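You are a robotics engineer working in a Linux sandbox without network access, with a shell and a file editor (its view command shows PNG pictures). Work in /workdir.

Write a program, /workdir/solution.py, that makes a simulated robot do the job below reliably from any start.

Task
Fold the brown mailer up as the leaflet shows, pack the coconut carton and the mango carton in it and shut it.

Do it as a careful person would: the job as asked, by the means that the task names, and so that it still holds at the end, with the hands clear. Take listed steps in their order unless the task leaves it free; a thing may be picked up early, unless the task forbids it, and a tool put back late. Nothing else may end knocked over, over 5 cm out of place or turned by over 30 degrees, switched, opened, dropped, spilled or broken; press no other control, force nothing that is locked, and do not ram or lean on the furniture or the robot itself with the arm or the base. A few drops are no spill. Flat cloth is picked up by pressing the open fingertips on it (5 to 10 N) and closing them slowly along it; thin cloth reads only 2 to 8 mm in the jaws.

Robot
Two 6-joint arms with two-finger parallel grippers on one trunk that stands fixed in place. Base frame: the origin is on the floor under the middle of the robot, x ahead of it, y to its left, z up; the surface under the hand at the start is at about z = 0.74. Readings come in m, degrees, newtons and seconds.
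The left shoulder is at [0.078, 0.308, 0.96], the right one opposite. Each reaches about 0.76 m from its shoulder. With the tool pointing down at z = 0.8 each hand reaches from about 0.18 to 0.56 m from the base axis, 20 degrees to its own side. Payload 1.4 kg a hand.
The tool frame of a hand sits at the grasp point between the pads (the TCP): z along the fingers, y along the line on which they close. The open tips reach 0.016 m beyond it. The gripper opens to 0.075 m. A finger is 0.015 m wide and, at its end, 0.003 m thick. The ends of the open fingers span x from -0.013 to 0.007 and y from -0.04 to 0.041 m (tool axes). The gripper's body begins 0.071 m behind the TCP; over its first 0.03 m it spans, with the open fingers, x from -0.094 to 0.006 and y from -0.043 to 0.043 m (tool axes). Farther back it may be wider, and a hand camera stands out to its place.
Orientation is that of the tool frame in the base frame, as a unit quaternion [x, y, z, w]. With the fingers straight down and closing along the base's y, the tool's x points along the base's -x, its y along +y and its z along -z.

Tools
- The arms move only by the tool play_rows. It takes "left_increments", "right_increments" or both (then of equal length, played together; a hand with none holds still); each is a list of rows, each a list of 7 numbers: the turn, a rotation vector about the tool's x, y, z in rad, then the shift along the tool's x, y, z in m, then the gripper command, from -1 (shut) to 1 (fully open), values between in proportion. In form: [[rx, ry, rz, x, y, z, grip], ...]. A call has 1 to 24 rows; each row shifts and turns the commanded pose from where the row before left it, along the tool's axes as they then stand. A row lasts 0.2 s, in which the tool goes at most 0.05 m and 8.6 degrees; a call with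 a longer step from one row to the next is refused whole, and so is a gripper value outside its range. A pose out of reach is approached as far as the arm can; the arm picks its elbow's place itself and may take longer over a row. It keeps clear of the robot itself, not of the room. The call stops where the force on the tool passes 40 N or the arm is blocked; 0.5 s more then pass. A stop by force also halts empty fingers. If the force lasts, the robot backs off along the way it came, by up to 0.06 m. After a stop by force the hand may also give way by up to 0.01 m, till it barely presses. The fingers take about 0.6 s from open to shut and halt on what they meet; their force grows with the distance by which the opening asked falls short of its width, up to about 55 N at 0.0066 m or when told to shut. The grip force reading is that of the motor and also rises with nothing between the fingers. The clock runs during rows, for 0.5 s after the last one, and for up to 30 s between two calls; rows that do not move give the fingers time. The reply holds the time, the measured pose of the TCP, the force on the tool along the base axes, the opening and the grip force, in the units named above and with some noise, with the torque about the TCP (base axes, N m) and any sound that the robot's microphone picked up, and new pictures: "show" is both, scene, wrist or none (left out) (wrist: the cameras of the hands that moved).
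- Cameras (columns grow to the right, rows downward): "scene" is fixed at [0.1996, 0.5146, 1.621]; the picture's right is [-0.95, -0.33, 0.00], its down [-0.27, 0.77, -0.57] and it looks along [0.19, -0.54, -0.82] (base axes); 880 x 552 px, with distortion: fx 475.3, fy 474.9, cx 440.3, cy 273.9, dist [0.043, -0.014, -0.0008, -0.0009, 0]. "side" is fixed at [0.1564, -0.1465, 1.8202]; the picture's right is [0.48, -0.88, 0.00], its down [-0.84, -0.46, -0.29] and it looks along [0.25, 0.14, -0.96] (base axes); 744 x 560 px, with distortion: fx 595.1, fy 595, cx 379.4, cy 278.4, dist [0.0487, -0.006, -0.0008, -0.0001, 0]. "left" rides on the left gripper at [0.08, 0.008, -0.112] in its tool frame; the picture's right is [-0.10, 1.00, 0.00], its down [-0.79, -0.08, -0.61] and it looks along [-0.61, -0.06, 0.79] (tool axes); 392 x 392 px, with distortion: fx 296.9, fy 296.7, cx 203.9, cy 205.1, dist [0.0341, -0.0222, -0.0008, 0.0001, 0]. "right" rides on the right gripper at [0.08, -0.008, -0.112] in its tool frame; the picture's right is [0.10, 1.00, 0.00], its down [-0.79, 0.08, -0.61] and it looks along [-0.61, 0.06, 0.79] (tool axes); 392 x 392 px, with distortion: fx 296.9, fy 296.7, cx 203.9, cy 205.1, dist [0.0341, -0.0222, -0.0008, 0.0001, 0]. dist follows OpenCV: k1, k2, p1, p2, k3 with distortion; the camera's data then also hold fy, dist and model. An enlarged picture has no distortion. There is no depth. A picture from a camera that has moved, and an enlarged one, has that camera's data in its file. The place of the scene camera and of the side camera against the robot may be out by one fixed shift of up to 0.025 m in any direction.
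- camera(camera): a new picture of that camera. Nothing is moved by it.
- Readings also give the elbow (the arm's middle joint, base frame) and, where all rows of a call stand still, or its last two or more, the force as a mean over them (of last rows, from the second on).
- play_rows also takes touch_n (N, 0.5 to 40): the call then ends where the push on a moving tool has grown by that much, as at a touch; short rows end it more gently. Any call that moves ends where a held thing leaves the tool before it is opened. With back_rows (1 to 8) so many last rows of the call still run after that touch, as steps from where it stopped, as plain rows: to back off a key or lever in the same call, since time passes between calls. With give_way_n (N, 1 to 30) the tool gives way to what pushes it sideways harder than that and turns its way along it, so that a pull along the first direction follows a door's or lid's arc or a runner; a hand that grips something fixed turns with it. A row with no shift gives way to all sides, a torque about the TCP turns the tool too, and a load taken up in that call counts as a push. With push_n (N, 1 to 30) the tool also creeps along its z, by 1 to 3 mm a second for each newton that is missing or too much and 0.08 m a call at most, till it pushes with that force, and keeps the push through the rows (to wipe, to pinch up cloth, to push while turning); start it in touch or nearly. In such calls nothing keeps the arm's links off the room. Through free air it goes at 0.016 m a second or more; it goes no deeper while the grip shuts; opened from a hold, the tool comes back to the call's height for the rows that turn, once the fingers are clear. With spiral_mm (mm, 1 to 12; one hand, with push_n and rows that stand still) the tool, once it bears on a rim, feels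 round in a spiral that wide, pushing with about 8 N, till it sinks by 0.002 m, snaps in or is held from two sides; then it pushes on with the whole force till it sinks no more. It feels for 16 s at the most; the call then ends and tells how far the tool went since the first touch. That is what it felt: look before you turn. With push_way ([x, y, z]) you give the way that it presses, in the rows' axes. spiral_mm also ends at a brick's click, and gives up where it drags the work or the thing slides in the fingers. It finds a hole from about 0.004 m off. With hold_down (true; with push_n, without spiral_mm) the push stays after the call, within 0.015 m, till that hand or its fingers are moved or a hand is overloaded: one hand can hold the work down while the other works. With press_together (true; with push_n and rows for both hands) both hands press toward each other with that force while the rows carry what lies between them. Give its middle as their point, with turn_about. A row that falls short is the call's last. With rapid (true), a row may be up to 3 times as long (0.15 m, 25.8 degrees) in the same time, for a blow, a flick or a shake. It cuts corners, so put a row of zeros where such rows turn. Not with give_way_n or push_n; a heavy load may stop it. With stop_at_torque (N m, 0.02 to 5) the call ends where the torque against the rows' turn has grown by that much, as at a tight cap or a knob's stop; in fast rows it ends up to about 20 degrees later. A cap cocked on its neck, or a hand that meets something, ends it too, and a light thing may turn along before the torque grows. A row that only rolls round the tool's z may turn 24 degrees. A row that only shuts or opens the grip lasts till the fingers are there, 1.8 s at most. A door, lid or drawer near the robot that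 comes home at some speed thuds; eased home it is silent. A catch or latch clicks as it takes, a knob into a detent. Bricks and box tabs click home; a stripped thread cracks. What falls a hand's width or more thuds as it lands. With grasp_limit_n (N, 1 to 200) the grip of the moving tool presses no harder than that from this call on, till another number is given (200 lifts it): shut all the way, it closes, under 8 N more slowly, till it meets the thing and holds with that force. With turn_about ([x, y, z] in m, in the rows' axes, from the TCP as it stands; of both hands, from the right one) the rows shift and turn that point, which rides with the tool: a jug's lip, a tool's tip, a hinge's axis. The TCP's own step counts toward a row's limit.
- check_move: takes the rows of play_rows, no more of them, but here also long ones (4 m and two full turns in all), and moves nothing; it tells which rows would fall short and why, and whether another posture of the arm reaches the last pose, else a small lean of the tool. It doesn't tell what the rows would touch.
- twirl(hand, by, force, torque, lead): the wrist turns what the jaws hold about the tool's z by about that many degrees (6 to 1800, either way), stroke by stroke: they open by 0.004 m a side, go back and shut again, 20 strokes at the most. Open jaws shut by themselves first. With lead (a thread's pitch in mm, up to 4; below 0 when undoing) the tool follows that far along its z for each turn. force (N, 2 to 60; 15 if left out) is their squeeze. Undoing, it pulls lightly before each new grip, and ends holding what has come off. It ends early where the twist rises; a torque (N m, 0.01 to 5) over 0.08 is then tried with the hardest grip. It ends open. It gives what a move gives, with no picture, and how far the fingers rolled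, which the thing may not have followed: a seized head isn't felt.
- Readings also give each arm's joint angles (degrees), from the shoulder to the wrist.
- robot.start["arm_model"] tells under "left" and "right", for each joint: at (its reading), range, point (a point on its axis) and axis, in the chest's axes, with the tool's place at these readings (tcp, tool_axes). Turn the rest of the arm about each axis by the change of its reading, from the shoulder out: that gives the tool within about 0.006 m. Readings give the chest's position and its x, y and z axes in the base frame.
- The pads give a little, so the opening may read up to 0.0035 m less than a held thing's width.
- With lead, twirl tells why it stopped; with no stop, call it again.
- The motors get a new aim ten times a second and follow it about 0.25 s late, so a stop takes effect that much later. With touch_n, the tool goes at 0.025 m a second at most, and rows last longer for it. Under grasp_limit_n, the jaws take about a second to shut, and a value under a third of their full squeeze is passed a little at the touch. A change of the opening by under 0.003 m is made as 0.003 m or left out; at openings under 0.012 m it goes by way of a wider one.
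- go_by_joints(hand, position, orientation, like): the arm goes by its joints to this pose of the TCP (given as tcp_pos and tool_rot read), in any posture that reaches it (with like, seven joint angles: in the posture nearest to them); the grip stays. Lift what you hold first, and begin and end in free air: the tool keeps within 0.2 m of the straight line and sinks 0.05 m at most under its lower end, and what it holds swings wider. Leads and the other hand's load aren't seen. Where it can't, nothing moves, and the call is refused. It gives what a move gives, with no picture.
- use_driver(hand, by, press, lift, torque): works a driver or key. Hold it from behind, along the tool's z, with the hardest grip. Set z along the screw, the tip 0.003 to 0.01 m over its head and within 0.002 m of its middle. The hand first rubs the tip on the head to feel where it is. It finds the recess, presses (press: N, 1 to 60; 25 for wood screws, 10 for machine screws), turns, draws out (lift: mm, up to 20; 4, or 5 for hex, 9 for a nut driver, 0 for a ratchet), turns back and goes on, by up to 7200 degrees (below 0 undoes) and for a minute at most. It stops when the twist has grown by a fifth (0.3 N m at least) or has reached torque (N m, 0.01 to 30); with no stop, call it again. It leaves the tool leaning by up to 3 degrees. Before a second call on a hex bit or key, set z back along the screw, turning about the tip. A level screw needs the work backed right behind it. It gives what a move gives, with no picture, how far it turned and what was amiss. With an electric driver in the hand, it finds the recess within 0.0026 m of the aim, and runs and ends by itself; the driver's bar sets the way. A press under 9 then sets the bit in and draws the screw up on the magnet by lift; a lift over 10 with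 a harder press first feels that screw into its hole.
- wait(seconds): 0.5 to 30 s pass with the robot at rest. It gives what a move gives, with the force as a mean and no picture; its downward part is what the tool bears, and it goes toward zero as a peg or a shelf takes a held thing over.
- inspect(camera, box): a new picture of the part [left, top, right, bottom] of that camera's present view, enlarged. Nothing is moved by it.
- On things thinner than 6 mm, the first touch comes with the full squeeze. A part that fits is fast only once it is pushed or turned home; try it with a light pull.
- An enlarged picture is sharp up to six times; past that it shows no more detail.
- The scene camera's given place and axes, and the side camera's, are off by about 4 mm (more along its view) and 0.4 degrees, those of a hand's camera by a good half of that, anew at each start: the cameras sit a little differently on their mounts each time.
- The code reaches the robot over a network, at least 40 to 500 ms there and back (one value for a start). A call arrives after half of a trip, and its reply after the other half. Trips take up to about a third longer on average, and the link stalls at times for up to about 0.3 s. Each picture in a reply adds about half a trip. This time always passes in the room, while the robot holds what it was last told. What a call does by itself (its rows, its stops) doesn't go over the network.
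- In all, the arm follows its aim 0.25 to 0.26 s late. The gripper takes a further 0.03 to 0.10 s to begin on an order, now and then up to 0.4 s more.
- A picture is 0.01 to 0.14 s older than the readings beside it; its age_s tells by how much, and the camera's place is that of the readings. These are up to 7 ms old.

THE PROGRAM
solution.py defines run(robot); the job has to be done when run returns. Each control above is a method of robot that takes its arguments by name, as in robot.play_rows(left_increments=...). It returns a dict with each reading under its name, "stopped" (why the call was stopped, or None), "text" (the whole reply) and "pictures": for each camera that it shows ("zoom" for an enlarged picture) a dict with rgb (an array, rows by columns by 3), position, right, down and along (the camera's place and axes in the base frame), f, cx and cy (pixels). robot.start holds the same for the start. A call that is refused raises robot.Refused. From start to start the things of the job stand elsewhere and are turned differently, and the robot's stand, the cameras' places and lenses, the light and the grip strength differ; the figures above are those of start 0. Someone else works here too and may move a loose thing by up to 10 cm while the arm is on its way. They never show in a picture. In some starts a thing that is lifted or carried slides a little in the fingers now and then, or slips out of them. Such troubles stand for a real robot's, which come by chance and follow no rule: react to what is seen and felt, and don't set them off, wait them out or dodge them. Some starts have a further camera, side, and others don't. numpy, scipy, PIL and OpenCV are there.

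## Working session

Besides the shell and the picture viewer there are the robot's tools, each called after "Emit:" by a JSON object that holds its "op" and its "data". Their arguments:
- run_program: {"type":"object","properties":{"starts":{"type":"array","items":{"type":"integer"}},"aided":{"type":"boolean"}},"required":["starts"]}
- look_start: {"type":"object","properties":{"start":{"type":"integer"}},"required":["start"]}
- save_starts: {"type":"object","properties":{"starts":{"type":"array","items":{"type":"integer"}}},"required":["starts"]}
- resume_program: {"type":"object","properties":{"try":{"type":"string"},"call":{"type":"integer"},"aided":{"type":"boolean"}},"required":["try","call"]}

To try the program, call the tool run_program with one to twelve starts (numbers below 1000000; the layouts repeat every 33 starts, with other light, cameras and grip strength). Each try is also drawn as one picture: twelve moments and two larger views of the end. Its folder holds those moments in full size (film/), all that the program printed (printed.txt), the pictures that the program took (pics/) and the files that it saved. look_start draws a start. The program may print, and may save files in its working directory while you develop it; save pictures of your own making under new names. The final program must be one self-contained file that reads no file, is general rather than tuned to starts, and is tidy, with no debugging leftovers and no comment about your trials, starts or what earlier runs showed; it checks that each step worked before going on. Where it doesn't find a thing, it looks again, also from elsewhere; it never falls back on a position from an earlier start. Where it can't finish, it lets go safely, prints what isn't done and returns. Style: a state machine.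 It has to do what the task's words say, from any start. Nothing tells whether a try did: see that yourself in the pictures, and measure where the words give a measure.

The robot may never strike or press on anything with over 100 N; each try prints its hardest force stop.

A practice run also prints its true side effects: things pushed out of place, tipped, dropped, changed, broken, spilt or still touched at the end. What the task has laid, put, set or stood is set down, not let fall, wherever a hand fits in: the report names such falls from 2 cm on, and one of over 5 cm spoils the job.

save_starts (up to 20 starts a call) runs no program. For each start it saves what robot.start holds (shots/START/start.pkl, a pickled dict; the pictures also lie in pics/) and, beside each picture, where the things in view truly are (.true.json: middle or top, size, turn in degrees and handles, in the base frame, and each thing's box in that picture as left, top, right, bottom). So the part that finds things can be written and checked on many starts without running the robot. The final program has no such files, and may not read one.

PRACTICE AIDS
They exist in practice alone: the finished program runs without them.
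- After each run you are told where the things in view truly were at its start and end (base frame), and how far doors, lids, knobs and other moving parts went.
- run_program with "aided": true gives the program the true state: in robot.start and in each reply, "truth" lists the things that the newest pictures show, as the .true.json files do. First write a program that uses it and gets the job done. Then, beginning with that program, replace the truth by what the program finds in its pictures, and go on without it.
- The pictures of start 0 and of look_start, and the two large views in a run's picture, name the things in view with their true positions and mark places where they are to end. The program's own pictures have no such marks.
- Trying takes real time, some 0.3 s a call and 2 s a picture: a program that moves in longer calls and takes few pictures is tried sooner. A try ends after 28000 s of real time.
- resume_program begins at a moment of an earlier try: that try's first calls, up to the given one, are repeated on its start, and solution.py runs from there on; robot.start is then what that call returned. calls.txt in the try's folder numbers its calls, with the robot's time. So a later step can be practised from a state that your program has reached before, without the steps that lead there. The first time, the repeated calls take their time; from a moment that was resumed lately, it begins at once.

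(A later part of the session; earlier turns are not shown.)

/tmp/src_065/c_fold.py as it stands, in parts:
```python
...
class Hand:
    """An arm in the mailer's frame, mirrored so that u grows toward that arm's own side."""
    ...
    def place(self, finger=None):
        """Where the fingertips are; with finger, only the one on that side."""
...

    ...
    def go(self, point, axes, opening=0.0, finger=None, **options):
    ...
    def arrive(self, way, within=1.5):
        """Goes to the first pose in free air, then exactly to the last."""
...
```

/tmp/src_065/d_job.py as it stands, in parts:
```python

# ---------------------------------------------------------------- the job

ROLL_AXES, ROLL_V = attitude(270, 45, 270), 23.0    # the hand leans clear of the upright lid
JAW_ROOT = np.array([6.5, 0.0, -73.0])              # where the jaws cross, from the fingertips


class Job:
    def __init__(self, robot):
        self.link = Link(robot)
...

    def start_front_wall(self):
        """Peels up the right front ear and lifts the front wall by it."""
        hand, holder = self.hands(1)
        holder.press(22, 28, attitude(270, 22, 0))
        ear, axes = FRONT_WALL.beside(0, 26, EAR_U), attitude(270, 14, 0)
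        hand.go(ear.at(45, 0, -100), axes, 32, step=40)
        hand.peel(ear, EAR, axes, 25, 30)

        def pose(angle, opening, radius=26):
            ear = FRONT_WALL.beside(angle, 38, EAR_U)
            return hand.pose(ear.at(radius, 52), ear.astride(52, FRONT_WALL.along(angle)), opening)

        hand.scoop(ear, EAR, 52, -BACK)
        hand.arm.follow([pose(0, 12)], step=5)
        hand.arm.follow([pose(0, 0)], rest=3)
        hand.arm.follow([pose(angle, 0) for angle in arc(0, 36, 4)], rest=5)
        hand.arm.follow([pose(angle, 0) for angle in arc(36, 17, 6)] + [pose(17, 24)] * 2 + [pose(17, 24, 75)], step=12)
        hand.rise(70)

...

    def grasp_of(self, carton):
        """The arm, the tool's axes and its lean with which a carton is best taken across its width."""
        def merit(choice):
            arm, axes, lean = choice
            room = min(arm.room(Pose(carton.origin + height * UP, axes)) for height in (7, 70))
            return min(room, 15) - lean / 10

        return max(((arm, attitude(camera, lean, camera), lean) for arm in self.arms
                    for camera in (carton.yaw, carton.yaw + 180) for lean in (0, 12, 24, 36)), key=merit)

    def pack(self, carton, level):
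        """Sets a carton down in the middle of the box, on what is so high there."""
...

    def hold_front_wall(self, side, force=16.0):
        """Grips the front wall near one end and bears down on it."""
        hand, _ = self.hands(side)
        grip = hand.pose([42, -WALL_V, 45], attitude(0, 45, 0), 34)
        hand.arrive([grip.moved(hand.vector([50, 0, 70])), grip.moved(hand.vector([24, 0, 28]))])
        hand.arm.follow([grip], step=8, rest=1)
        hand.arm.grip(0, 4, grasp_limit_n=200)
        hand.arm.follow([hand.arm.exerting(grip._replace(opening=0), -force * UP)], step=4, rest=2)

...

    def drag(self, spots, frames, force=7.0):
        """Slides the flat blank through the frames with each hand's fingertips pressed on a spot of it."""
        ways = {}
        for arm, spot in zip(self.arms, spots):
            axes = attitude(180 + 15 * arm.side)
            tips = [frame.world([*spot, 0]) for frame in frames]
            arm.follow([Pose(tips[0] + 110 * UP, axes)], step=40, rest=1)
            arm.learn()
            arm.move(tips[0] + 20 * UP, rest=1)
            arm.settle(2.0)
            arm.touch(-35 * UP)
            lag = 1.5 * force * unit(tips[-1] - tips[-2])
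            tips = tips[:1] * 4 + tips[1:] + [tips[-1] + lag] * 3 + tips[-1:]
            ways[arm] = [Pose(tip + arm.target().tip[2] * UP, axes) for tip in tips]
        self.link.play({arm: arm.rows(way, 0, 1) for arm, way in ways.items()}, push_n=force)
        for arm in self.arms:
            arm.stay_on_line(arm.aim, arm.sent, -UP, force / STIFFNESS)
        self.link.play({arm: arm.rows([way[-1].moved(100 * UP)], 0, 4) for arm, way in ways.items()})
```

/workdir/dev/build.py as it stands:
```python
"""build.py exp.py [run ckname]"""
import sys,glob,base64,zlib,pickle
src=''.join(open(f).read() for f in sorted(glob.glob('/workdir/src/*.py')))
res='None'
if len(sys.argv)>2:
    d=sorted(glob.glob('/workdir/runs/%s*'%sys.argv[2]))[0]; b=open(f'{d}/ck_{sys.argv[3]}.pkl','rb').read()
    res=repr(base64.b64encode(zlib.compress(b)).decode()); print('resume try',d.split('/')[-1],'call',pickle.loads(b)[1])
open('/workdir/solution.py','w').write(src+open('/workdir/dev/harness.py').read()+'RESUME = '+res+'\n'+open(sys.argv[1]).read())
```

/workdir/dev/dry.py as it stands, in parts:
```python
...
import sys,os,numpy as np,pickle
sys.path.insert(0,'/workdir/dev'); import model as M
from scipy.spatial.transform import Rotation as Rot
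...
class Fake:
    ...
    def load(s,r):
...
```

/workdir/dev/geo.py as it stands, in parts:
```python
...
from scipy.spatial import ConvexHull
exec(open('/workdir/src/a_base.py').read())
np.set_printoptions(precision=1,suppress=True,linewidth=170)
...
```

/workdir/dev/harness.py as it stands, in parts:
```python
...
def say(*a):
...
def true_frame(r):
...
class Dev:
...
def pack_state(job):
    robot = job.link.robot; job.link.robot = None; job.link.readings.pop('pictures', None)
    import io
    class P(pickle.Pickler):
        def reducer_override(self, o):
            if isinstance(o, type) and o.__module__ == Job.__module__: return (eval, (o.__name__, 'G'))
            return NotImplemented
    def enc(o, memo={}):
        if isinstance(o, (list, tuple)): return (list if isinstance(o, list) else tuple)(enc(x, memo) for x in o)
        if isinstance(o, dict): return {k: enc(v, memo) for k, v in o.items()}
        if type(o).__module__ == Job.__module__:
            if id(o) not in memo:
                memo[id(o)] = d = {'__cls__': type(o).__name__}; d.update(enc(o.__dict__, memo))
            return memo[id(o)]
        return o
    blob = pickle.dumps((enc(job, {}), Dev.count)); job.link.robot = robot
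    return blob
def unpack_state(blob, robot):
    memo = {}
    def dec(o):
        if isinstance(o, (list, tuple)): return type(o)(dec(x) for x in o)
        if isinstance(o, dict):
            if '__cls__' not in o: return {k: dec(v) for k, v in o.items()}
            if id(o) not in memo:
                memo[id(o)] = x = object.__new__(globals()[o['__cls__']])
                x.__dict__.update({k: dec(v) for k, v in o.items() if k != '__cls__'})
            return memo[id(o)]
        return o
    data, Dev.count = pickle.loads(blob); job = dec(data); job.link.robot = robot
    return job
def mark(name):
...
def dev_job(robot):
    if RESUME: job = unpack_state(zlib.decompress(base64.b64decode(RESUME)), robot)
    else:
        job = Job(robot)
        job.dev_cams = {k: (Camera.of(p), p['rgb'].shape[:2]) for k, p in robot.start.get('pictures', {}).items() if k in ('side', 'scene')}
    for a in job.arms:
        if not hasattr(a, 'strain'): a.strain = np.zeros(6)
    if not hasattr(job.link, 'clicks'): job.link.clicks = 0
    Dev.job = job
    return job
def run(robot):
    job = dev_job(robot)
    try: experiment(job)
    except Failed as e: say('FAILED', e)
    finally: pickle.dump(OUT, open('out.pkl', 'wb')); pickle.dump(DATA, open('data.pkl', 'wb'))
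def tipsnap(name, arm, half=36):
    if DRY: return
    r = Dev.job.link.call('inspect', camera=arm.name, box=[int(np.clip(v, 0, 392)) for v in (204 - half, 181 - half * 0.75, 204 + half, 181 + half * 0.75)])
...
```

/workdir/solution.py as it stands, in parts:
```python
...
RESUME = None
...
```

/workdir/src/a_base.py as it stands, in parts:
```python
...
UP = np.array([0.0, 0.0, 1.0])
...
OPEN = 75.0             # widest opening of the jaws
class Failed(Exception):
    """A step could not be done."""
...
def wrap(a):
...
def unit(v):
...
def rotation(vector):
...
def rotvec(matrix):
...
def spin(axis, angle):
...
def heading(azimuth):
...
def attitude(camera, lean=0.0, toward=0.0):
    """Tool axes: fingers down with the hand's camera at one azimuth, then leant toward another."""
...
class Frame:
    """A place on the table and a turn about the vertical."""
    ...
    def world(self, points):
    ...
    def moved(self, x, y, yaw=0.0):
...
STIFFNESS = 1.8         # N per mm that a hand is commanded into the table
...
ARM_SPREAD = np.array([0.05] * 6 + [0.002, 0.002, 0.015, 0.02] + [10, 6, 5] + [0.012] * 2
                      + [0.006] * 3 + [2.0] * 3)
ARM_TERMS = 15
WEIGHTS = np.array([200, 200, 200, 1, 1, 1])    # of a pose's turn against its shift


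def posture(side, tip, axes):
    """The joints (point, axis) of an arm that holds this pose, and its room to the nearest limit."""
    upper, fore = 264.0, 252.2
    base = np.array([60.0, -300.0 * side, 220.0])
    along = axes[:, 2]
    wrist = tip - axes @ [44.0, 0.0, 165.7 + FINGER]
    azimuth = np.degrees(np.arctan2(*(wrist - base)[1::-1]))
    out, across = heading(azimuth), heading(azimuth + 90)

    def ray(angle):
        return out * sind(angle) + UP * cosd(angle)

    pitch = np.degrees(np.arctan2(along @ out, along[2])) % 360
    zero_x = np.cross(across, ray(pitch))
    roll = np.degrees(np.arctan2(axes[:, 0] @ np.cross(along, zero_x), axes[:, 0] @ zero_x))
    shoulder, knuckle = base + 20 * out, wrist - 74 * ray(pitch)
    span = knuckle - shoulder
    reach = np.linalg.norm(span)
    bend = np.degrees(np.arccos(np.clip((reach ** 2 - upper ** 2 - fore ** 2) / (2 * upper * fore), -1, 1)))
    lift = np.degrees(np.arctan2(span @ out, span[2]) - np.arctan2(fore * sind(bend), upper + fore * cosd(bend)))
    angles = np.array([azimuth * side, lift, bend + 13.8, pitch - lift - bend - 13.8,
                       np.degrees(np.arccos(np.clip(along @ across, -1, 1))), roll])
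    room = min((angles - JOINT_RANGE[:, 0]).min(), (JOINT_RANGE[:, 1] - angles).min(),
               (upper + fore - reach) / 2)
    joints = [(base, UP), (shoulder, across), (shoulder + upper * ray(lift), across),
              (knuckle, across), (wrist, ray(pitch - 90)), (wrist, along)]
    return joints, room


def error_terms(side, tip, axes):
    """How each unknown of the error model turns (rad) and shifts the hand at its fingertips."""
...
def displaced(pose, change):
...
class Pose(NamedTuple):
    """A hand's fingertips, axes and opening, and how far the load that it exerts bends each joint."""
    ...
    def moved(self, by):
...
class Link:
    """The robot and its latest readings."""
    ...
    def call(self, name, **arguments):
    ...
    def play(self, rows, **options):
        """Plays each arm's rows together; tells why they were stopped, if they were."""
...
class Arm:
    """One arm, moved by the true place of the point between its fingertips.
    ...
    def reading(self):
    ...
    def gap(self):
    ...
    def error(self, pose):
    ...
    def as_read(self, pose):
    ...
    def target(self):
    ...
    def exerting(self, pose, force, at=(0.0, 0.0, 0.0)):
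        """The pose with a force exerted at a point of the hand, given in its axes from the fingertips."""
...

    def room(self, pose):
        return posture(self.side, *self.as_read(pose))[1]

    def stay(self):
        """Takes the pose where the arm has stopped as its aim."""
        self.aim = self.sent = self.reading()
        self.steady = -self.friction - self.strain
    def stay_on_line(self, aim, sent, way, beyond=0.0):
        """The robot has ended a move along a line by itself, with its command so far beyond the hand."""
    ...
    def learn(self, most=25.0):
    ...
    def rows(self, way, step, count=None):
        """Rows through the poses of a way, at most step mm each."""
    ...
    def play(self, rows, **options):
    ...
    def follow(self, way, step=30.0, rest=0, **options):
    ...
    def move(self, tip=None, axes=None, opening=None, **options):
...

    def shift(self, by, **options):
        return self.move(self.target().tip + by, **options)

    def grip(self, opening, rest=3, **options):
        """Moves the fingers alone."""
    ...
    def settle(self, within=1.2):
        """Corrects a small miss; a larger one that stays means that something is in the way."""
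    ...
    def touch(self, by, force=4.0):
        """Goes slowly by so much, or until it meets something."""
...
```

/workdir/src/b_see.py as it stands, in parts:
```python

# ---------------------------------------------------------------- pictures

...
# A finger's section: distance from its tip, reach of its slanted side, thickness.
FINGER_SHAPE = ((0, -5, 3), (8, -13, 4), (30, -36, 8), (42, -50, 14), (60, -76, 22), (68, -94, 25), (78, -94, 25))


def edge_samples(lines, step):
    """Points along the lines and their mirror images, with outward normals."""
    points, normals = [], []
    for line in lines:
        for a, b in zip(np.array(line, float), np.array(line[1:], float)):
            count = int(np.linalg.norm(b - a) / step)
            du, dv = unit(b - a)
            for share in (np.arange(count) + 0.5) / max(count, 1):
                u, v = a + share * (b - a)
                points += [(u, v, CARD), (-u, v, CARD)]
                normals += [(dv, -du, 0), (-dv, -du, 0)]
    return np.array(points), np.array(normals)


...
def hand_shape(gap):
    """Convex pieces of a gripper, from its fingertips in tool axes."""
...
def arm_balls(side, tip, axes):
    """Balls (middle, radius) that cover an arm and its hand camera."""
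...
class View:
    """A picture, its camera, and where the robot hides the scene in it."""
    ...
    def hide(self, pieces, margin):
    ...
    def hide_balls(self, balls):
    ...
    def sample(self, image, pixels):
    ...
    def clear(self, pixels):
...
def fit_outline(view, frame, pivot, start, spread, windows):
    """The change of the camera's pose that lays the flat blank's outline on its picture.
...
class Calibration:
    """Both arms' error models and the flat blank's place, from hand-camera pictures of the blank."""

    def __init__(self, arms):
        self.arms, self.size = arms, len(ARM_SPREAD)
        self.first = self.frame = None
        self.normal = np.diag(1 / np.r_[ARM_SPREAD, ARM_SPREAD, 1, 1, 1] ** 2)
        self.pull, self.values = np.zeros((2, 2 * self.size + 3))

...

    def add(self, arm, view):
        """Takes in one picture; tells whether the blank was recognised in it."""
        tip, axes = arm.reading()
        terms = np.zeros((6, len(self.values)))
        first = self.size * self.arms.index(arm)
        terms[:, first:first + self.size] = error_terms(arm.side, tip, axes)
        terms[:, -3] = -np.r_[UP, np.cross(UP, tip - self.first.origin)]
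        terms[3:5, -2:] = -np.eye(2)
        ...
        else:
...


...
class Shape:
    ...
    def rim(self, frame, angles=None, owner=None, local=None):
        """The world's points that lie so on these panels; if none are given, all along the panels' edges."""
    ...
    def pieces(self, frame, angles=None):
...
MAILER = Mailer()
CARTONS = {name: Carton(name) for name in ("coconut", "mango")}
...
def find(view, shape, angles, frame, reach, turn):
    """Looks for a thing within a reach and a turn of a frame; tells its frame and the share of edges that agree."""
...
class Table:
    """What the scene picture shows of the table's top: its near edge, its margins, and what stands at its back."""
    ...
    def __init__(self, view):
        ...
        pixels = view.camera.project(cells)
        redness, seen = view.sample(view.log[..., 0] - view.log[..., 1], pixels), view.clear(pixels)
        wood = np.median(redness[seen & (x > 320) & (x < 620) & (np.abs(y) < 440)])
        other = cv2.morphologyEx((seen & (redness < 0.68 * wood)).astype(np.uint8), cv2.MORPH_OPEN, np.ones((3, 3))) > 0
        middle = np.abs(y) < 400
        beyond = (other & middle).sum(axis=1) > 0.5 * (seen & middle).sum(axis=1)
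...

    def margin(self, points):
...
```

```bash
cd /workdir; python - <<'E'
p='src/a_base.py'; s=open(p).read()
s=s.replace('''def posture(side, tip, axes):
''','''def shoulder_of(side):
    return np.array([60.0, -300.0 * side, 220.0])


def posture(side, tip, axes):
''').replace('''    base = np.array([60.0, -300.0 * side, 220.0])
    along''','''    base = shoulder_of(side)
    along''')
s=s.replace('''    def room(self, pose):
        return posture(self.side, *self.as_read(pose))[1]
''','''    def room(self, pose):
        """How far a pose keeps the joints from their limits and the hand from the robot's stand."""
        read = displaced(pose, -self.error(pose))
        hand = read[0] + HAND_CORNERS @ read[1].T
        return min(posture(self.side, *read)[1], (hand[:, ::2] - STAND_CORNER).max(axis=1).min())
''')
s=s.replace('''    def shift(self, by, **options):
''','''    def swing(self, pose, step=40.0, rest=1):
        """Goes round the shoulder to a pose, and turns the wrist the way that it can go."""
        def polar(tip, axes, opening, _):
            x, y, z = tip - shoulder_of(self.side)
            azimuth = np.degrees(np.arctan2(y, x))
            return np.r_[azimuth, np.hypot(x, y), z, opening, rotvec(attitude(azimuth + 180).T @ axes)]

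        return self.follow([Pose(shoulder_of(self.side) + radius * heading(azimuth) + z * UP,
                                 attitude(azimuth + 180) @ rotation(turn), opening)
                            for azimuth, radius, z, opening, *turn in np.linspace(polar(*self.target()), polar(*pose), 7)[1:]],
                           step, rest)

    def shift(self, by, **options):
''')
s=s.replace('''WEIGHTS = np.array''','''HAND_CORNERS = np.array([(x, y, z) for x, y, z in ((6, 46, -78), (-94, 46, -78), (-94, 46, -117), (104, 22, -124),
                                                   (104, 22, -154), (76, 22, -124)) for y in (y, -y)], float)
STAND_CORNER = np.array([165.0, 130.0])     # front and top of the slab that carries the arms
WEIGHTS = np.array''')
open(p,'w').write(s)

p='src/b_see.py'; s=open(p).read()
a=s.index("    def __init__(self, arms):\n"); b=s.index("    def add(self, arm, view):")
s=s[:a]+'''    def __init__(self, arms, frame):
        self.arms, self.first, self.frame = arms, frame, frame
        self.size = len(ARM_SPREAD)
        self.normal = np.diag(1 / np.r_[ARM_SPREAD, ARM_SPREAD, 0.05, 20, 20] ** 2)
        self.pull, self.values = np.zeros((2, 2 * self.size + 3))

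'''+s[b:]
a=s.index("        redness, seen = view.sample"); b=s.index("        middle = np.abs(y) < 400")
s=s[:a]+'''        red, green, blue = (view.sample(view.log[..., k], pixels) for k in range(3))
        seen = view.clear(pixels)
        wood = seen & (x > 320) & (x < 620) & (np.abs(y) < 440)
        grey = red - green < 0.6 * np.median((red - green)[wood])
        yellow = 2 * green - red - blue > np.median((2 * green - red - blue)[wood]) + 0.065
        other = cv2.morphologyEx((seen & (grey | yellow)).astype(np.uint8), cv2.MORPH_OPEN, np.ones((3, 3))) > 0
'''+s[b:]
open(p,'w').write(s)

p='src/d_job.py'; s=open(p).read()
a=s.index("# ---------------------------------------------------------------- the job"); b=s.index("    def start_front_wall")
s=s[:a]+'''# ---------------------------------------------------------------- the job

ROLL_AXES, ROLL_V = attitude(270, 45, 270), 23.0    # the hand leans clear of the upright lid
JAW_ROOT = np.array([6.5, 0.0, -73.0])              # where the jaws cross, from the fingertips


class Job(Bench):
'''+s[b:]
a=s.index("    def grasp_of"); b=s.index("    def hold_front_wall")
s=s[:a]+'''    def pack(self, name, level):
        """Sets a carton down in the middle of the box, on what is so high there."""
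        arm, lean, tilt = self.take(name, PLAIN_GRASPS)
        hand, _ = self.hands(arm.side)
        arm.shift(100 * UP, step=15)
        axes = attitude(0, lean, 0)
        arm.swing(hand.pose([150, -25, 115], axes), 20)
        hand.arrive([hand.pose([0, -8, 110], axes), hand.pose([0, -2, level + 20], axes)])
        hand.go([0, -2, level + 4], axes, step=4, rest=2)
        arm.grip(56, grasp_limit_n=200)
        hand.go([0, -6, 110], axes, 56, step=15)
        hand.go([170, -35, 130], axes, 56)
        hand.go([260, -20, 170], attitude(0, 40, 0), 56)

'''+s[b:]
a=s.index("\n    def drag(self")
s=s[:a]
open('src/e_job.py','w').write(s)
import os; os.remove(p)

open('src/d_bench.py','w').write('''

# ---------------------------------------------------------------- the work place

# Places (u, v, z) and attitudes from which each hand's camera looks at the flat blank.
HIGH_LOOKS = ((110, 0, 150, 270, 0, 0), (60, -70, 110, 0, 12, 270), (130, 0, 110, 315, 30, 330), (20, 10, 120, 280, 0, 0))
LOW_LOOKS = ((110, 0, 130, 270, 0, 0), (30, -110, 70, 0, 12, 270), (40, -10, 70, 0, 15, 270), (100, -50, 60, 0, 45, 0),
             (130, 85, 60, 270, 12, 0), (90, 30, 70, 270, 40, 275), (215, 0, 60, 270, 12, 0), (130, 0, 80, 270, 60, 345),
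             (80, 0, 70, 270, 25, 270), (20, 30, 80, 315, 0, 0))
HUB = np.array([0.0, 50.0, 0.0])    # middle of the smallest circle round the blank
# Flaps by which a fingertip can slide the blank.
DRAG_SPOTS = [(0, 258, 0)] + [(side * u, v, 0) for side in (1, -1)
                              for u, v in ((194, 0), (125, 0), (116, 88), (116, -88), (109, 187))]
# Ways to take a carton: lean of the hand along it, tilt across it, skew against it.
PLAIN_GRASPS = [(lean, 0, 0) for lean in (0, 12, 24, 36)]
ANY_GRASPS = [(lean, tilt, skew) for lean in (0, 12, 24, 34, 42, -12, -24) for tilt in (0, 7, -7, 14, -14)
              for skew in (0, 15, -15, 28, -28)]


def grasp_axes(camera, lean, tilt):
    return spin(heading(camera), tilt) @ attitude(camera, lean, camera)


def distance(points, others):
    return cKDTree(others[:, :2]).query(points[:, :2])[0].min()


class Bench:
    """The robot and what it knows of the table: finds things, and lays them out for the work."""

    def __init__(self, robot):
        self.link = Link(robot)
        self.arms = [Arm(self.link, "left"), Arm(self.link, "right")]
        self.scene = self.table = self.box = self.station = None
        self.angles, self.cartons = {}, {}

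    def hands(self, side=1):
        """The hand of that side, and the other."""
        left, right = (Hand(arm, self.box) for arm in self.arms)
        return (right, left) if side > 0 else (left, right)

    def aside(self, arm, azimuth=100.0):
        """Swings an arm out to its side, where it hides nothing."""
        out = -arm.side * azimuth
        pose = Pose(shoulder_of(arm.side) + 260 * heading(out), attitude(out + 180), OPEN)
        if np.linalg.norm(arm.target().tip - pose.tip) > 30:
            arm.shift(max(0.0, 170 - arm.target().tip[2]) * UP)
            arm.swing(pose, 45)

    def view(self, camera):
        view = View(self.link.call("camera", camera=camera)["pictures"][camera])
        for arm in self.arms:
            if arm.name == camera:
                tip, axes = arm.reading()
                view.hide(tip + hand_shape(arm.gap()) @ axes.T, 9)
                view.camera = view.camera.moved(error_terms(arm.side, tip, axes) @ arm.model, tip)
        if camera == "scene" and self.scene:
            view.camera = self.scene
        for arm in self.arms:
            if arm.name != camera:
                tip, axes = arm.pose()[:2]
                view.hide_balls(arm_balls(arm.side, tip, axes))
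                view.hide(tip + hand_shape(arm.gap()) @ axes.T, 8)
        return view

    def overview(self):
        for arm in self.arms:
            self.aside(arm)
        return self.view("scene")

    def spot_blank(self, view):
        """Where the scene picture shows the flat blank, and the camera's change that suits it there."""
        frame, _ = find(view, MAILER, {}, Frame(440, 0, 0), 280, 180)
        change, _, agree, seen = fit_outline(view, frame, frame.origin, np.zeros(6), SCENE_SPREAD, (8, 6, 4, 3))
        if agree < max(100, 0.7 * seen):
            raise Failed("the flat mailer isn't to be seen")
        return frame.moved(-change[3], -change[4], -np.degrees(change[2])), change[5]

    def calibrate(self, looks):
        """Learns the errors of both arms and of the scene camera from pictures of the flat blank."""
        before, _ = self.spot_blank(self.overview())
        calibration = Calibration(self.arms, before)
        stand = Frame(np.clip(before.x, 378, 430), np.clip(before.y, -70, 70), -90)
        for arm in self.arms:
            hand, taken = Hand(arm, stand), 0
            for k, (*point, camera, lean, toward) in enumerate(looks):
                pose = hand.pose(point, attitude(camera, lean, toward), OPEN)
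                arm.follow([pose], rest=2) if k else arm.swing(pose, rest=2)
                taken += calibration.add(arm, self.raw_view(arm))
            self.aside(arm)
            if taken < 0.6 * len(looks):
                raise Failed(f"the {arm.name} hand's camera doesn't show the flat mailer")
        view = self.view("scene")
        after, height = self.spot_blank(view)
        if np.linalg.norm(after.origin - before.origin) > 4 or abs(wrap(after.yaw - before.yaw)) > 1:
            raise Failed("the mailer has been moved")
        self.box = calibration.frame
        change = np.r_[0, 0, np.radians(wrap(self.box.yaw - after.yaw)), self.box.origin - after.origin + height * UP]
        change = fit_outline(view, self.box, after.origin, change, SCENE_SPREAD, (6, 4, 3))[0]
        self.scene = view.camera = view.camera.moved(change, after.origin)
        return view

    def raw_view(self, arm):
        view = View(self.link.call("camera", camera=arm.name)["pictures"][arm.name])
        tip, axes = arm.reading()
        view.hide(tip + hand_shape(arm.gap()) @ axes.T, 9)
        return view

    def find_carton(self, name, view):
        frame, agree = max((find(view, CARTONS[name], {}, Frame(480, y, 0), 330, 90) for y in (300, -300)),
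                           key=lambda each: each[1])
        if agree < 0.68:
            raise Failed(f"the {name} carton isn't to be seen")
        self.cartons[name] = frame

    def survey(self):
        """Finds the things, and the place where both hands reach the mailer best and the table has room for it."""
        view = self.calibrate(HIGH_LOOKS)
        view.hide(MAILER.pieces(self.box), 6)
        for name, shape in CARTONS.items():
            self.find_carton(name, view)
            view.hide(shape.pieces(self.cartons[name]), 6)
        self.table = Table(view)
        places = [Frame(x, y, -90) for x in range(340, 405, 2) for y in (0, -20, 20)]
        self.station = min(places, key=lambda place: abs(place.x - max(378, self.table.near + 95)) + abs(place.y) / 3
                           + 5 * max(0.0, 12 - self.table.room(MAILER.rim(place))))

    def grasp_of(self, carton, grasps):
        """The best of these ways to take a carton across its width: room, arm, pose, lean and tilt."""
        best = (-np.inf,)
        for lean, tilt, skew in sorted(grasps, key=lambda grasp: np.abs(grasp) @ [1, 3, 2]):
            for arm in self.arms:
                for camera in (carton.yaw + skew, carton.yaw + skew + 180):
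                    pose = Pose(carton.origin + (8 + 0.5 * abs(tilt)) * UP, grasp_axes(camera, lean, tilt), OPEN)
                    room = min(arm.room(pose), arm.room(pose.moved(60 * UP)),
                               self.table.room(pose.tip + HAND_CORNERS @ pose.axes.T), carton.y * -arm.side + 40)
                    best = max(best, (room, arm, pose, lean, tilt), key=lambda each: each[0])
            if best[0] > 10:
                break
        return best

    def take(self, name, grasps):
        """Looks at a carton from close by and grips it; tells the arm and how its hand leans and tilts."""
        for _ in range(4):
            carton = self.cartons[name]
            room, arm, pose, lean, tilt = self.grasp_of(carton, grasps)
            if room < 1:
                raise Failed(f"the {name} carton is out of reach")
            self.aside(self.hands(-arm.side)[0].arm)
            arm.shift(max(0.0, 130 - arm.target().tip[2]) * UP)
            arm.swing(pose.moved(60 * UP)._replace(tip=pose.tip + 110 * UP - 40 * pose.axes[:, 2] * [1, 1, 0]))
            arm.follow([pose.moved(60 * UP)], rest=2)
            arm.learn()
            self.cartons[name], agree = find(self.view(arm.name), CARTONS[name], {}, carton, 24, 10)
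            if agree < 0.6:
                self.find_carton(name, self.overview())
                continue
            pose = Pose(pose.tip + self.cartons[name].origin - carton.origin,
                        spin(UP, self.cartons[name].yaw - carton.yaw) @ pose.axes, OPEN)
            arm.follow([pose.moved(30 * UP), pose], step=15, rest=1)
            arm.settle(2.0)
            arm.grip(0, 8, grasp_limit_n=10)
            if 40 < arm.gap() < 50:
                return arm, lean, tilt
            arm.grip(OPEN)
            self.find_carton(name, self.overview())
        raise Failed(f"the {name} carton can't be taken")

    def free_room(self, carton, swept):
        """How far a carton lies from the blank's way and from where the hands will work."""
        outline = CARTONS["mango"].rim(carton)
        return min(distance(outline, swept) - 20, np.linalg.norm(outline - self.station.origin, axis=1).min() - 300,
                   np.linalg.norm(outline - self.turning_place(), axis=1).min() - 265)

    def put_aside(self, name, swept):
        arm, lean, tilt = self.take(name, ANY_GRASPS)
        height = arm.target().tip[2]
        others = [CARTONS[other].rim(frame) for other, frame in self.cartons.items() if other != name]

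        def pose_at(spot):
            return Pose(spot.origin + height * UP, grasp_axes(spot.yaw, lean, tilt))

        def merit(spot):
            outline = CARTONS[name].rim(spot)
            room = min(self.free_room(spot, swept), self.table.margin(outline) - 15, 2 * arm.room(pose_at(spot)),
                       *(distance(outline, other) - 50 for other in others))
            return min(room, 25) - np.hypot(spot.x - 460, abs(spot.y) - 380) / 20

        spot = max((Frame(x, -arm.side * y, 180 + arm.side * yaw) for x in range(340, 581, 40)
                    for y in range(350, 501, 30) for yaw in (0, -30, 30)), key=merit)
        arm.shift(38 * UP, step=12)
        arm.swing(pose_at(spot).moved(38 * UP), 20)
        arm.learn()
        arm.follow([pose_at(spot).moved(8 * UP)], step=12, rest=1)
        arm.settle(2.0)
        arm.follow([pose_at(spot).moved(-3 * UP)], step=4, rest=2)
        arm.grip(OPEN, grasp_limit_n=200)
        arm.shift(70 * UP, step=15)
        self.cartons[name] = spot

    def turning_place(self):
        """Where the blank's hub can be while it is turned, with all of the blank on the table if that may be."""
        hubs = [np.array([x, self.station.y, 0]) for x in range(400, 501, 5)]
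        return min(hubs, key=lambda hub: abs(hub[0] - max(430, self.table.near + 215))
                   + 5 * max(0.0, 262 - self.table.room(hub[None])))

    def plan_drag(self):
        """The frames of the longest next slide toward the station, and the spots for the left and right hand."""
        hub, turn = self.box.world(HUB), wrap(self.station.yaw - self.box.yaw)
        for share in (1, 0.8, 0.6, 0.45, 0.3, 0.2):
            part = share * np.clip(turn, -70, 70)
            goal = self.station.world(HUB) if abs(turn) < 30 else self.turning_place()
            frames = []
            for done in np.linspace(0, 1, 14):
                yaw = self.box.yaw + done * part
                middle = hub + (goal - hub) * share * min(1, done * (1 + abs(part) / 70))
                frames.append(Frame(*(middle - spin(UP, yaw) @ HUB)[:2], yaw))
            paths = [np.array([frame.world(spot) for frame in frames[::4] + frames[-1:]]) for spot in DRAG_SPOTS]
            rooms = [[min(path[:, 0].min() - self.table.near - 20,
                          *(arm.room(Pose(tip, attitude(180 + 15 * arm.side))) for tip in (*path, path[0] + 60 * UP)))
                      for path in paths] for arm in self.arms]
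            merit, left, right = max((min(rooms[0][a], rooms[1][b], (paths[a] - paths[b])[:, 1].min() / 10 - 12), a, b)
                                     for a in range(len(paths)) for b in range(len(paths)))
            if merit > 5:
                return frames, (DRAG_SPOTS[left], DRAG_SPOTS[right])
        raise Failed("the mailer is out of reach")

    def drag(self, frames, spots, force=7.0):
        """Slides the flat blank through the frames with each hand's fingertips pressed on a spot of it."""
        ways = {}
        for arm, spot in zip(self.arms, spots):
            arm.swing(Pose(frames[0].world(spot) + 90 * UP, attitude(180 + 15 * arm.side)))
            arm.learn()
        for arm, spot in zip(self.arms, spots):
            axes, tips = arm.target().axes, [frame.world(spot) for frame in frames]
            arm.move(tips[0] + 20 * UP, rest=1)
            arm.settle(2.0)
            arm.touch(-35 * UP)
            level = arm.target().tip[2] * UP
            ways[arm] = [Pose(tips[0] + level, axes)] * 4
            ways[arm] += [arm.exerting(Pose(tip + level, axes), 0.6 * force * unit(tip - last + 1e-6))
                          for last, tip in zip(tips, tips[1:])]
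            ways[arm] += ways[arm][-1:] * 3 + [Pose(tips[-1] + level, axes)] * 2
        self.link.play({arm: arm.rows(way, 0, 1) for arm, way in ways.items()}, push_n=force)
        for arm in self.arms:
            arm.stay_on_line(arm.aim, arm.sent, -UP, force / STIFFNESS)
        self.link.play({arm: arm.rows([way[-1].moved(100 * UP)], 0, 4) for arm, way in ways.items()})

    def in_place(self):
        x, y, _ = self.box.origin - self.station.origin
        return -6 < x < 10 and abs(y) < 15 and abs(wrap(self.box.yaw - self.station.yaw)) < 3

    def lay_out(self):
        """Brings the blank to the station, with the cartons out of the way."""
        for _ in range(16):
            view = self.overview()
            self.box, _ = self.spot_blank(view)
            for name in CARTONS:
                self.find_carton(name, view)
            frames, spots = ([self.box], None) if self.in_place() else self.plan_drag()
            swept = np.concatenate([MAILER.rim(frame) for frame in frames])
            in_way = [name for name, carton in self.cartons.items()
                      if self.free_room(carton, swept) < 0 or self.grasp_of(carton, PLAIN_GRASPS)[0] < 6]
            if in_way:
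                self.put_aside(in_way[0], swept)
            elif spots:
                self.drag(frames, spots)
            else:
                return
        raise Failed("the mailer can't be brought into place")
''')
p='src/b_see.py'; s=open(p).read()
s=s.replace('''def edge_samples''','''SCENE_SPREAD = np.array([0.007] * 3 + [15.0] * 3)     # of the scene camera's turn (rad) and shift


def edge_samples''',1).replace("94, 25))\n\n\nSCENE","94, 25))\nSCENE")
open(p,'w').write(s)
E
cat > /tmp/p4.py <<'E'
"""offline: plans of the front end on the saved starts, with ideal moves"""
import sys,pickle,time,glob; sys.path.insert(0,'/workdir/dev'); from lay import *
for f in sorted(glob.glob('/workdir/src/*.py')): exec(open(f).read())
class R: pass
for s in map(int,sys.argv[1:]):
    r=R(); r.start=pickle.load(open(f'/workdir/shots/{s}/start.pkl','rb')); v=View(r.start['pictures']['scene']); L=lay(s); t=time.time(); out=[]
    job=Job(r)
    for a in job.arms:
        tip,ax=a.reading(); v.hide_balls([(c,k*1.25) for c,k in arm_balls(a.side,tip,ax)]); v.hide(tip+hand_shape(75)@ax.T,8)
    B=Frame(*L[0]); f,h=job.spot_blank(v); out.append('%d %d %.1f'%(f.x-B.x,f.y-B.y,wrap(f.yaw-B.yaw)))
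    def cal(looks):
        ch=np.r_[0,0,np.radians(wrap(B.yaw-f.yaw)),B.origin-f.origin+h*UP]
        ch=fit_outline(v,B,f.origin,ch,SCENE_SPREAD,(6,4,3))[0]; v.camera=v.camera.moved(ch,f.origin); job.box=B; return v
    job.calibrate=cal; T=dict(coconut=Frame(*L[1]),mango=Frame(*L[2]))
    job.find_carton=lambda n,view:job.cartons.setdefault(n,T[n])
    job.survey(); out.append('near %d st %d %d turn %d'%(job.table.near,job.station.x,job.station.y,job.turning_place()[0]))
    job.overview=lambda:v; job.spot_blank=lambda v:(job.box,0)
    def take(name,grasps):
        room,arm,pose,lean,tilt=job.grasp_of(job.cartons[name],grasps); out.append(f'{name[0]}:{arm.name[0]} r{room:.0f} {lean}/{tilt}')
        arm.aim=pose[:2]; return arm,lean,tilt
    job.take=take
    for a in job.arms:
        for n in 'shift swing learn follow settle grip'.split(): setattr(a,n,lambda *a,**k:None)
    pa=job.put_aside
    def put(name,swept): pa(name,swept); c=job.cartons[name]; out.append('>%d,%d f%d'%(c.x,c.y,job.free_room(c,swept)))
    job.put_aside=put
    def drag(frames,spots): out.append('D%d(%d)'%(wrap(frames[-1].yaw-job.box.yaw),min(job.table.room(MAILER.rim(f)) for f in frames))); job.box=frames[-1]
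    job.drag=drag
    try: job.lay_out()
    except Failed as e: out.append('FAILED '+str(e))
    print(s,' | '.join(out),'%.0fs'%(time.time()-t),flush=True)
E
(python /tmp/p4.py $(seq 0 16) > /tmp/o1 2>&1 &  python /tmp/p4.py $(seq 17 32) > /tmp/o2 2>&1; wait); cat /tmp/o1 /tmp/o2 | cut -c1-260
```

```text
0 -13 0 -0.5 | near 200 st 378 0 turn 430 | c:l r14 24/0 | >460,380 f58 | D22(23) 2s
1 0 2 0.2 | near 300 st 394 0 turn 500 | c:l r43 0/0 | >460,380 f57 | D21(90) | D31(83) | FAILED the mailer is out of reach 5s
2 -10 8 -0.0 | near 255 st 378 0 turn 465 | c:l r19 34/0 | >460,380 f58 | D-66(22) | D0(27) 3s
3 0 -1 0.6 | near 300 st 394 0 turn 500 | c:l r16 0/-14 | >460,380 f57 | D32(48) | D0(58) 3s
4 5 -8 0.2 | near 200 st 378 0 turn 430 | c:l r39 0/0 | >460,380 f58 | m:r r12 0/0 | >460,-380 f54 | D9(34) 3s
5 6 3 0.3 | near 250 st 378 0 turn 410 | c:l r45 0/0 | >460,380 f58 | m:r r27 12/0 | >420,-410 f63 | D25(17) 4s
6 7 -7 0.1 | near 300 st 394 0 turn 470 | FAILED the mailer is out of reach 2s
7 6 3 -0.5 | near 250 st 378 0 turn 465 | c:l r12 34/0 | >460,380 f54 | D36(16) | D0(38) 3s
8 9 0 -0.3 | near 250 st 378 0 turn 450 | c:l r39 0/0 | >460,380 f58 | D-14(17) 2s
9 -6 -5 -0.4 | near 250 st 378 0 turn 465 | c:l r41 0/0 | >460,380 f58 | D33(46) | D0(53) 2s
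10 2 14 -0.5 | near 300 st 394 0 turn 500 | m:r r11 42/0 | >460,-380 f57 | D38(56) | D0(63) 3s
11 -8 -5 0.2 | near 155 st 346 0 turn 400 | m:r r42 0/0 | >460,-380 f62 | D-37(1) 2s
12 0 -2 0.1 | near 250 st 378 0 turn 465 | m:r r26 0/0 | >460,-380 f58 | D28(53) 2s
13 0 0 -0.3 | near 200 st 378 0 turn 420 | c:l r42 0/0 | >460,380 f58 | D70(21) | D1(20) 3s
14 6 0 0.0 | near 250 st 378 0 turn 465 | m:r r19 34/0 | >460,-380 f58 | D-33(34) | D0(38) 3s
15 10 -5 0.9 | near 200 st 378 0 turn 430 | m:r r43 0/0 | >460,-380 f58 | D-54(12) 2s
16 2 2 -0.2 | near 205 st 378 0 turn 425 | c:l r37 0/0 | >460,380 f58 | D56(34) | D21(53) | D70(18) 3s
17 3 -6 -0.4 | near 300 st 394 0 turn 500 | m:r r29 0/0 | >460,-380 f57 | D48(26) | D0(31) 3s
18 -2 8 -0.4 | near 155 st 376 0 turn 400 | D-29(0) 1s
19 -6 2 -0.1 | near 305 st 400 0 turn 500 | m:r r11 42/14 | >460,-380 f57 | D21(34) | D42(47) | FAILED the mailer is out of reach 6s
20 -10 -4 0.3 | near 250 st 378 0 turn 465 | m:r r11 0/-14 | >460,-380 f58 | D-4(29) 2s
21 7 5 -0.3 | near 200 st 378 0 turn 430 | m:r r42 0/0 | >460,-380 f58 | D21(19) | D68(26) 3s
22 0 0 -0.0 | near 250 st 378 0 turn 465 | c:l r22 12/0 | >460,380 f58 | D0(39) 2s
23 4 -3 -0.1 | near 200 st 378 0 turn 430 | c:l r35 0/0 | >460,380 f58 | D64(21) 2s
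24 4 -1 -0.3 | near 250 st 378 0 turn 465 | c:l r21 0/7 | >460,380 f58 | D13(21) 2s
25 1 2 0.4 | near 200 st 378 0 turn 425 | c:l r41 0/0 | >460,380 f58 | D-56(25) | D-31(28) | D-70(21) 3s
26 -8 0 0.2 | near 205 st 378 0 turn 430 | c:l r18 24/0 | >460,380 f58 | D-20(36) 2s
27 -5 0 0.2 | near 250 st 378 0 turn 465 | c:l r41 0/0 | >460,380 f58 | D16(72) 2s
28 14 -5 -0.3 | near 195 st 376 0 turn 400 | m:r r29 0/0 | >460,-380 f58 | D31(14) | FAILED the mailer is out of reach 4s
29 -4 9 -0.5 | near 300 st 394 0 turn 500 | m:r r30 34/0 | >460,-380 f57 | D-21(48) | D-56(48) | FAILED the mailer is out of reach 4s
30 -7 -4 0.8 | near 250 st 378 0 turn 455 | c:l r23 12/0 | >460,380 f45 | m:r r30 0/0 | >460,-380 f58 | D56(27) | D56(20) | D60(21) | D0(23) 4s
31 0 2 -0.2 | near 250 st 378 0 turn 420 | c:l r37 0/0 | >460,380 f58 | m:r r16 0/0 | >460,-380 f26 | D56(18) | D31(16) | D69(22) | D0(15) 5s
32 0 7 0.5 | near 195 st 378 0 turn 430 | D7(39) 1s
```

```bash
cd /workdir; python - <<'E'
p='src/d_bench.py'; s=open(p).read()
s=s.replace('''def distance(points''','''def drag_pose(arm, tip):
    """The closed fingertips at a point, with the hand leaning toward its shoulder where that is far off."""
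    x, y, _ = shoulder_of(arm.side) - tip
    lean = np.interp(np.hypot(x, y), (410, 600), (0, 30))
    return Pose(tip, attitude(180 + 15 * arm.side, lean, np.degrees(np.arctan2(y, x))))


def distance(points''')
s=s.replace("arm.room(Pose(tip, attitude(180 + 15 * arm.side)))","arm.room(drag_pose(arm, tip))")
s=s.replace("(paths[a] - paths[b])[:, 1].min() / 10 - 12)","(paths[a] - paths[b])[:, 1].min() / 10 - 10)")
s=s.replace("arm.swing(Pose(frames[0].world(spot) + 90 * UP, attitude(180 + 15 * arm.side)))","arm.swing(drag_pose(arm, frames[0].world(spot) + 80 * UP))")
s=s.replace('''            axes, tips = arm.target().axes, [frame.world(spot) for frame in frames]
            arm.move(tips[0] + 20 * UP, rest=1)
''','''            arm.move(frames[0].world(spot) + 20 * UP, rest=1)
''')
a=s.index("            level = arm.target().tip[2] * UP"); b=s.index("        self.link.play({arm: arm.rows(way, 0, 1)")
s=s[:a]+'''            poses = [drag_pose(arm, frame.world(spot) + arm.target().tip[2] * UP) for frame in frames]
            pulls = [arm.exerting(pose, 0.6 * force * unit(pose.tip - last.tip + 1e-6)) for last, pose in zip(poses, poses[1:])]
            ways[arm] = poses[:1] * 4 + pulls + pulls[-1:] * 3 + poses[-1:] * 2
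'''+s[b:]
s=s.replace("+ 5 * max(0.0, 12 - self.table.room(MAILER.rim(place)))","+ 20 * max(0.0, 10 - self.table.room(MAILER.rim(place)))")
open(p,'w').write(s)
E
(python /tmp/p4.py $(seq 0 16) > /tmp/o1 2>&1 &  python /tmp/p4.py $(seq 17 32) > /tmp/o2 2>&1; wait); cat /tmp/o1 /tmp/o2 | cut -c1-260 | awk -F'|' '{s=""; for(i=2;i<=NF;i++) if ($i !~ /^ [>cm]/) s=s"|"$i; split($1,a," "); print a[1], s}'
```

```text
0 | near 200 st 378 0 turn 430 | D22(23) 2s
1 | near 300 st 394 0 turn 500 | D56(54) | D70(31) | D1(37) 3s
2 | near 255 st 378 0 turn 465 | D-66(22) | D0(27) 2s
3 | near 300 st 394 0 turn 500 | D32(48) | D0(58) 2s
4 | near 200 st 378 0 turn 430 | D9(34) 3s
5 | near 250 st 378 0 turn 410 | D25(17) 3s
6 | near 300 st 394 0 turn 470 | D70(18) | D70(23) | D35(19) | D0(19) 5s
7 | near 250 st 378 0 turn 465 | D36(16) | D0(38) 3s
8 | near 250 st 378 0 turn 450 | D-14(17) 2s
9 | near 250 st 378 0 turn 465 | D33(46) | D0(53) 2s
10 | near 300 st 394 0 turn 500 | D38(56) | D0(63) 3s
11 | near 155 st 348 0 turn 400 | D-37(1) 2s
12 | near 250 st 378 0 turn 465 | D28(53) 2s
13 | near 200 st 378 0 turn 420 | D70(21) | D1(20) 3s
14 | near 250 st 378 0 turn 465 | D-33(34) | D0(38) 3s
15 | near 200 st 378 0 turn 430 | D-54(12) 2s
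16 | near 205 st 378 0 turn 425 | D70(19) | D70(18) | D8(20) 3s
17 | near 300 st 394 0 turn 500 | D48(26) | D0(31) 3s
18 | near 155 st 376 0 turn 400 | D-29(0) 1s
19 | near 305 st 400 0 turn 500 | D56(34) | D64(51) | D0(58) 4s
20 | near 250 st 378 0 turn 465 | D-4(29) 3s
21 | near 200 st 378 0 turn 430 | D70(19) | D19(26) 2s
22 | near 250 st 378 0 turn 465 | D0(39) 2s
23 | near 200 st 378 0 turn 430 | D64(21) 2s
24 | near 250 st 378 0 turn 465 | D13(21) 2s
25 | near 200 st 378 0 turn 425 | D-70(19) | D-70(22) | D-20(20) 3s
26 | near 205 st 378 0 turn 430 | D-20(36) 2s
27 | near 250 st 378 0 turn 465 | D16(72) 2s
28 | near 195 st 376 0 turn 400 | D70(0) | D61(0) | D0(0) 3s
29 | near 300 st 394 0 turn 500 | D-70(49) | D-63(56) | D0(63) 3s
30 | near 250 st 378 0 turn 455 | D70(19) | D70(19) | D32(21) | D0(23) 4s
31 | near 250 st 378 0 turn 420 | D70(20) | D70(25) | D17(14) 4s
32 | near 195 st 378 0 turn 430 | D7(39) 1s
```

```bash
cd /workdir; python - <<'E'
p='dev/harness.py'; s=open(p).read()
s=s.replace("    if RESUME: job = unpack_state(zlib.decompress(base64.b64decode(RESUME)), robot)\n",
"""    if RESUME and robot.start['time_s'] > 0:
        key = min(RESUME, key=lambda t: abs(t - robot.start['time_s']))
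        job = unpack_state(zlib.decompress(base64.b64decode(RESUME[key])), robot)
""")
s=s.replace("pickle.dumps((enc(job, {}), Dev.count))","pickle.dumps((enc(job, {}), Dev.count, job.link.readings['time_s']))").replace("data, Dev.count = pickle.loads(blob)","data, Dev.count, _ = pickle.loads(blob)")
s=s.replace("    except Failed as e: say('FAILED', e)\n","    except Failed as e: say('FAILED', e)\n    except Exception:\n        import traceback; say(traceback.format_exc())\n")
open(p,'w').write(s)
open('dev/build.py','w').write('''"""build.py exp.py [run:ckname ...]"""
import sys,glob,base64,zlib,pickle
src=''.join(open(f).read() for f in sorted(glob.glob('/workdir/src/*.py')))
res={}
for arg in sys.argv[2:]:
    run,ck=arg.split(':')
    d=sorted(glob.glob('/workdir/runs/%s*'%run))[0]; b=open(f'{d}/ck_{ck}.pkl','rb').read(); _,n,t=pickle.loads(b)
    res[t]=base64.b64encode(zlib.compress(b)).decode(); print('resume try',d.split('/')[-1],'call',n)
open('/workdir/solution.py','w').write(src+open('/workdir/dev/harness.py').read()+'RESUME = '+repr(res)+'\\n'+open(sys.argv[1]).read())
''')
E
cat > /tmp/front.py <<'E'
def off(job, label):
    t = true_frame(job.link.readings)
    if t: say(label, 'belief %.0f %.0f %.1f' % (job.box.x, job.box.y, job.box.yaw), 'minus truth %.1f %.1f %.1f' % (job.box.x - t.x, job.box.y - t.y, wrap(job.box.yaw - t.yaw)), 't=%d' % job.link.readings['time_s'])
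def spy(cls, name, after):
    f = getattr(cls, name)
    def g(self, *a, **k):
        r = f(self, *a, **k); after(self, r, *a); return r
    setattr(cls, name, g)
ADD = []
spy(Calibration, 'add', lambda s, r, *a: ADD.append('01'[r]))
spy(Bench, 'calibrate', lambda s, r, *a: (off(s, 'calibrated ' + ''.join(ADD)), ADD.clear()))
spy(Bench, 'plan_drag', lambda s, r: off(s, 'plan to %.0f %.0f %.0f by %s;' % (r[0][-1].x, r[0][-1].y, r[0][-1].yaw, [p[:2] for p in r[1]])))
spy(Bench, 'take', lambda s, r, n, g: say('took', n, r[0].name, r[1:], 'gap %.1f' % r[0].gap()))
def front(job):
    Dev.quiet = True
    job.survey(); say('near', job.table.near, 'station', job.station.x, job.station.y, 'room %.0f' % job.table.room(MAILER.rim(job.station)), 'turn', job.turning_place()[0]); mark('survey')
    job.lay_out(); off(job, 'laid out')
    job.calibrate(LOW_LOOKS); mark('canon')
E
cat /tmp/front.py > /tmp/e1.py; cat >> /tmp/e1.py <<'E'
def experiment(job): front(job)
E
python dev/build.py /tmp/e1.py
```

```text
(no output)
```

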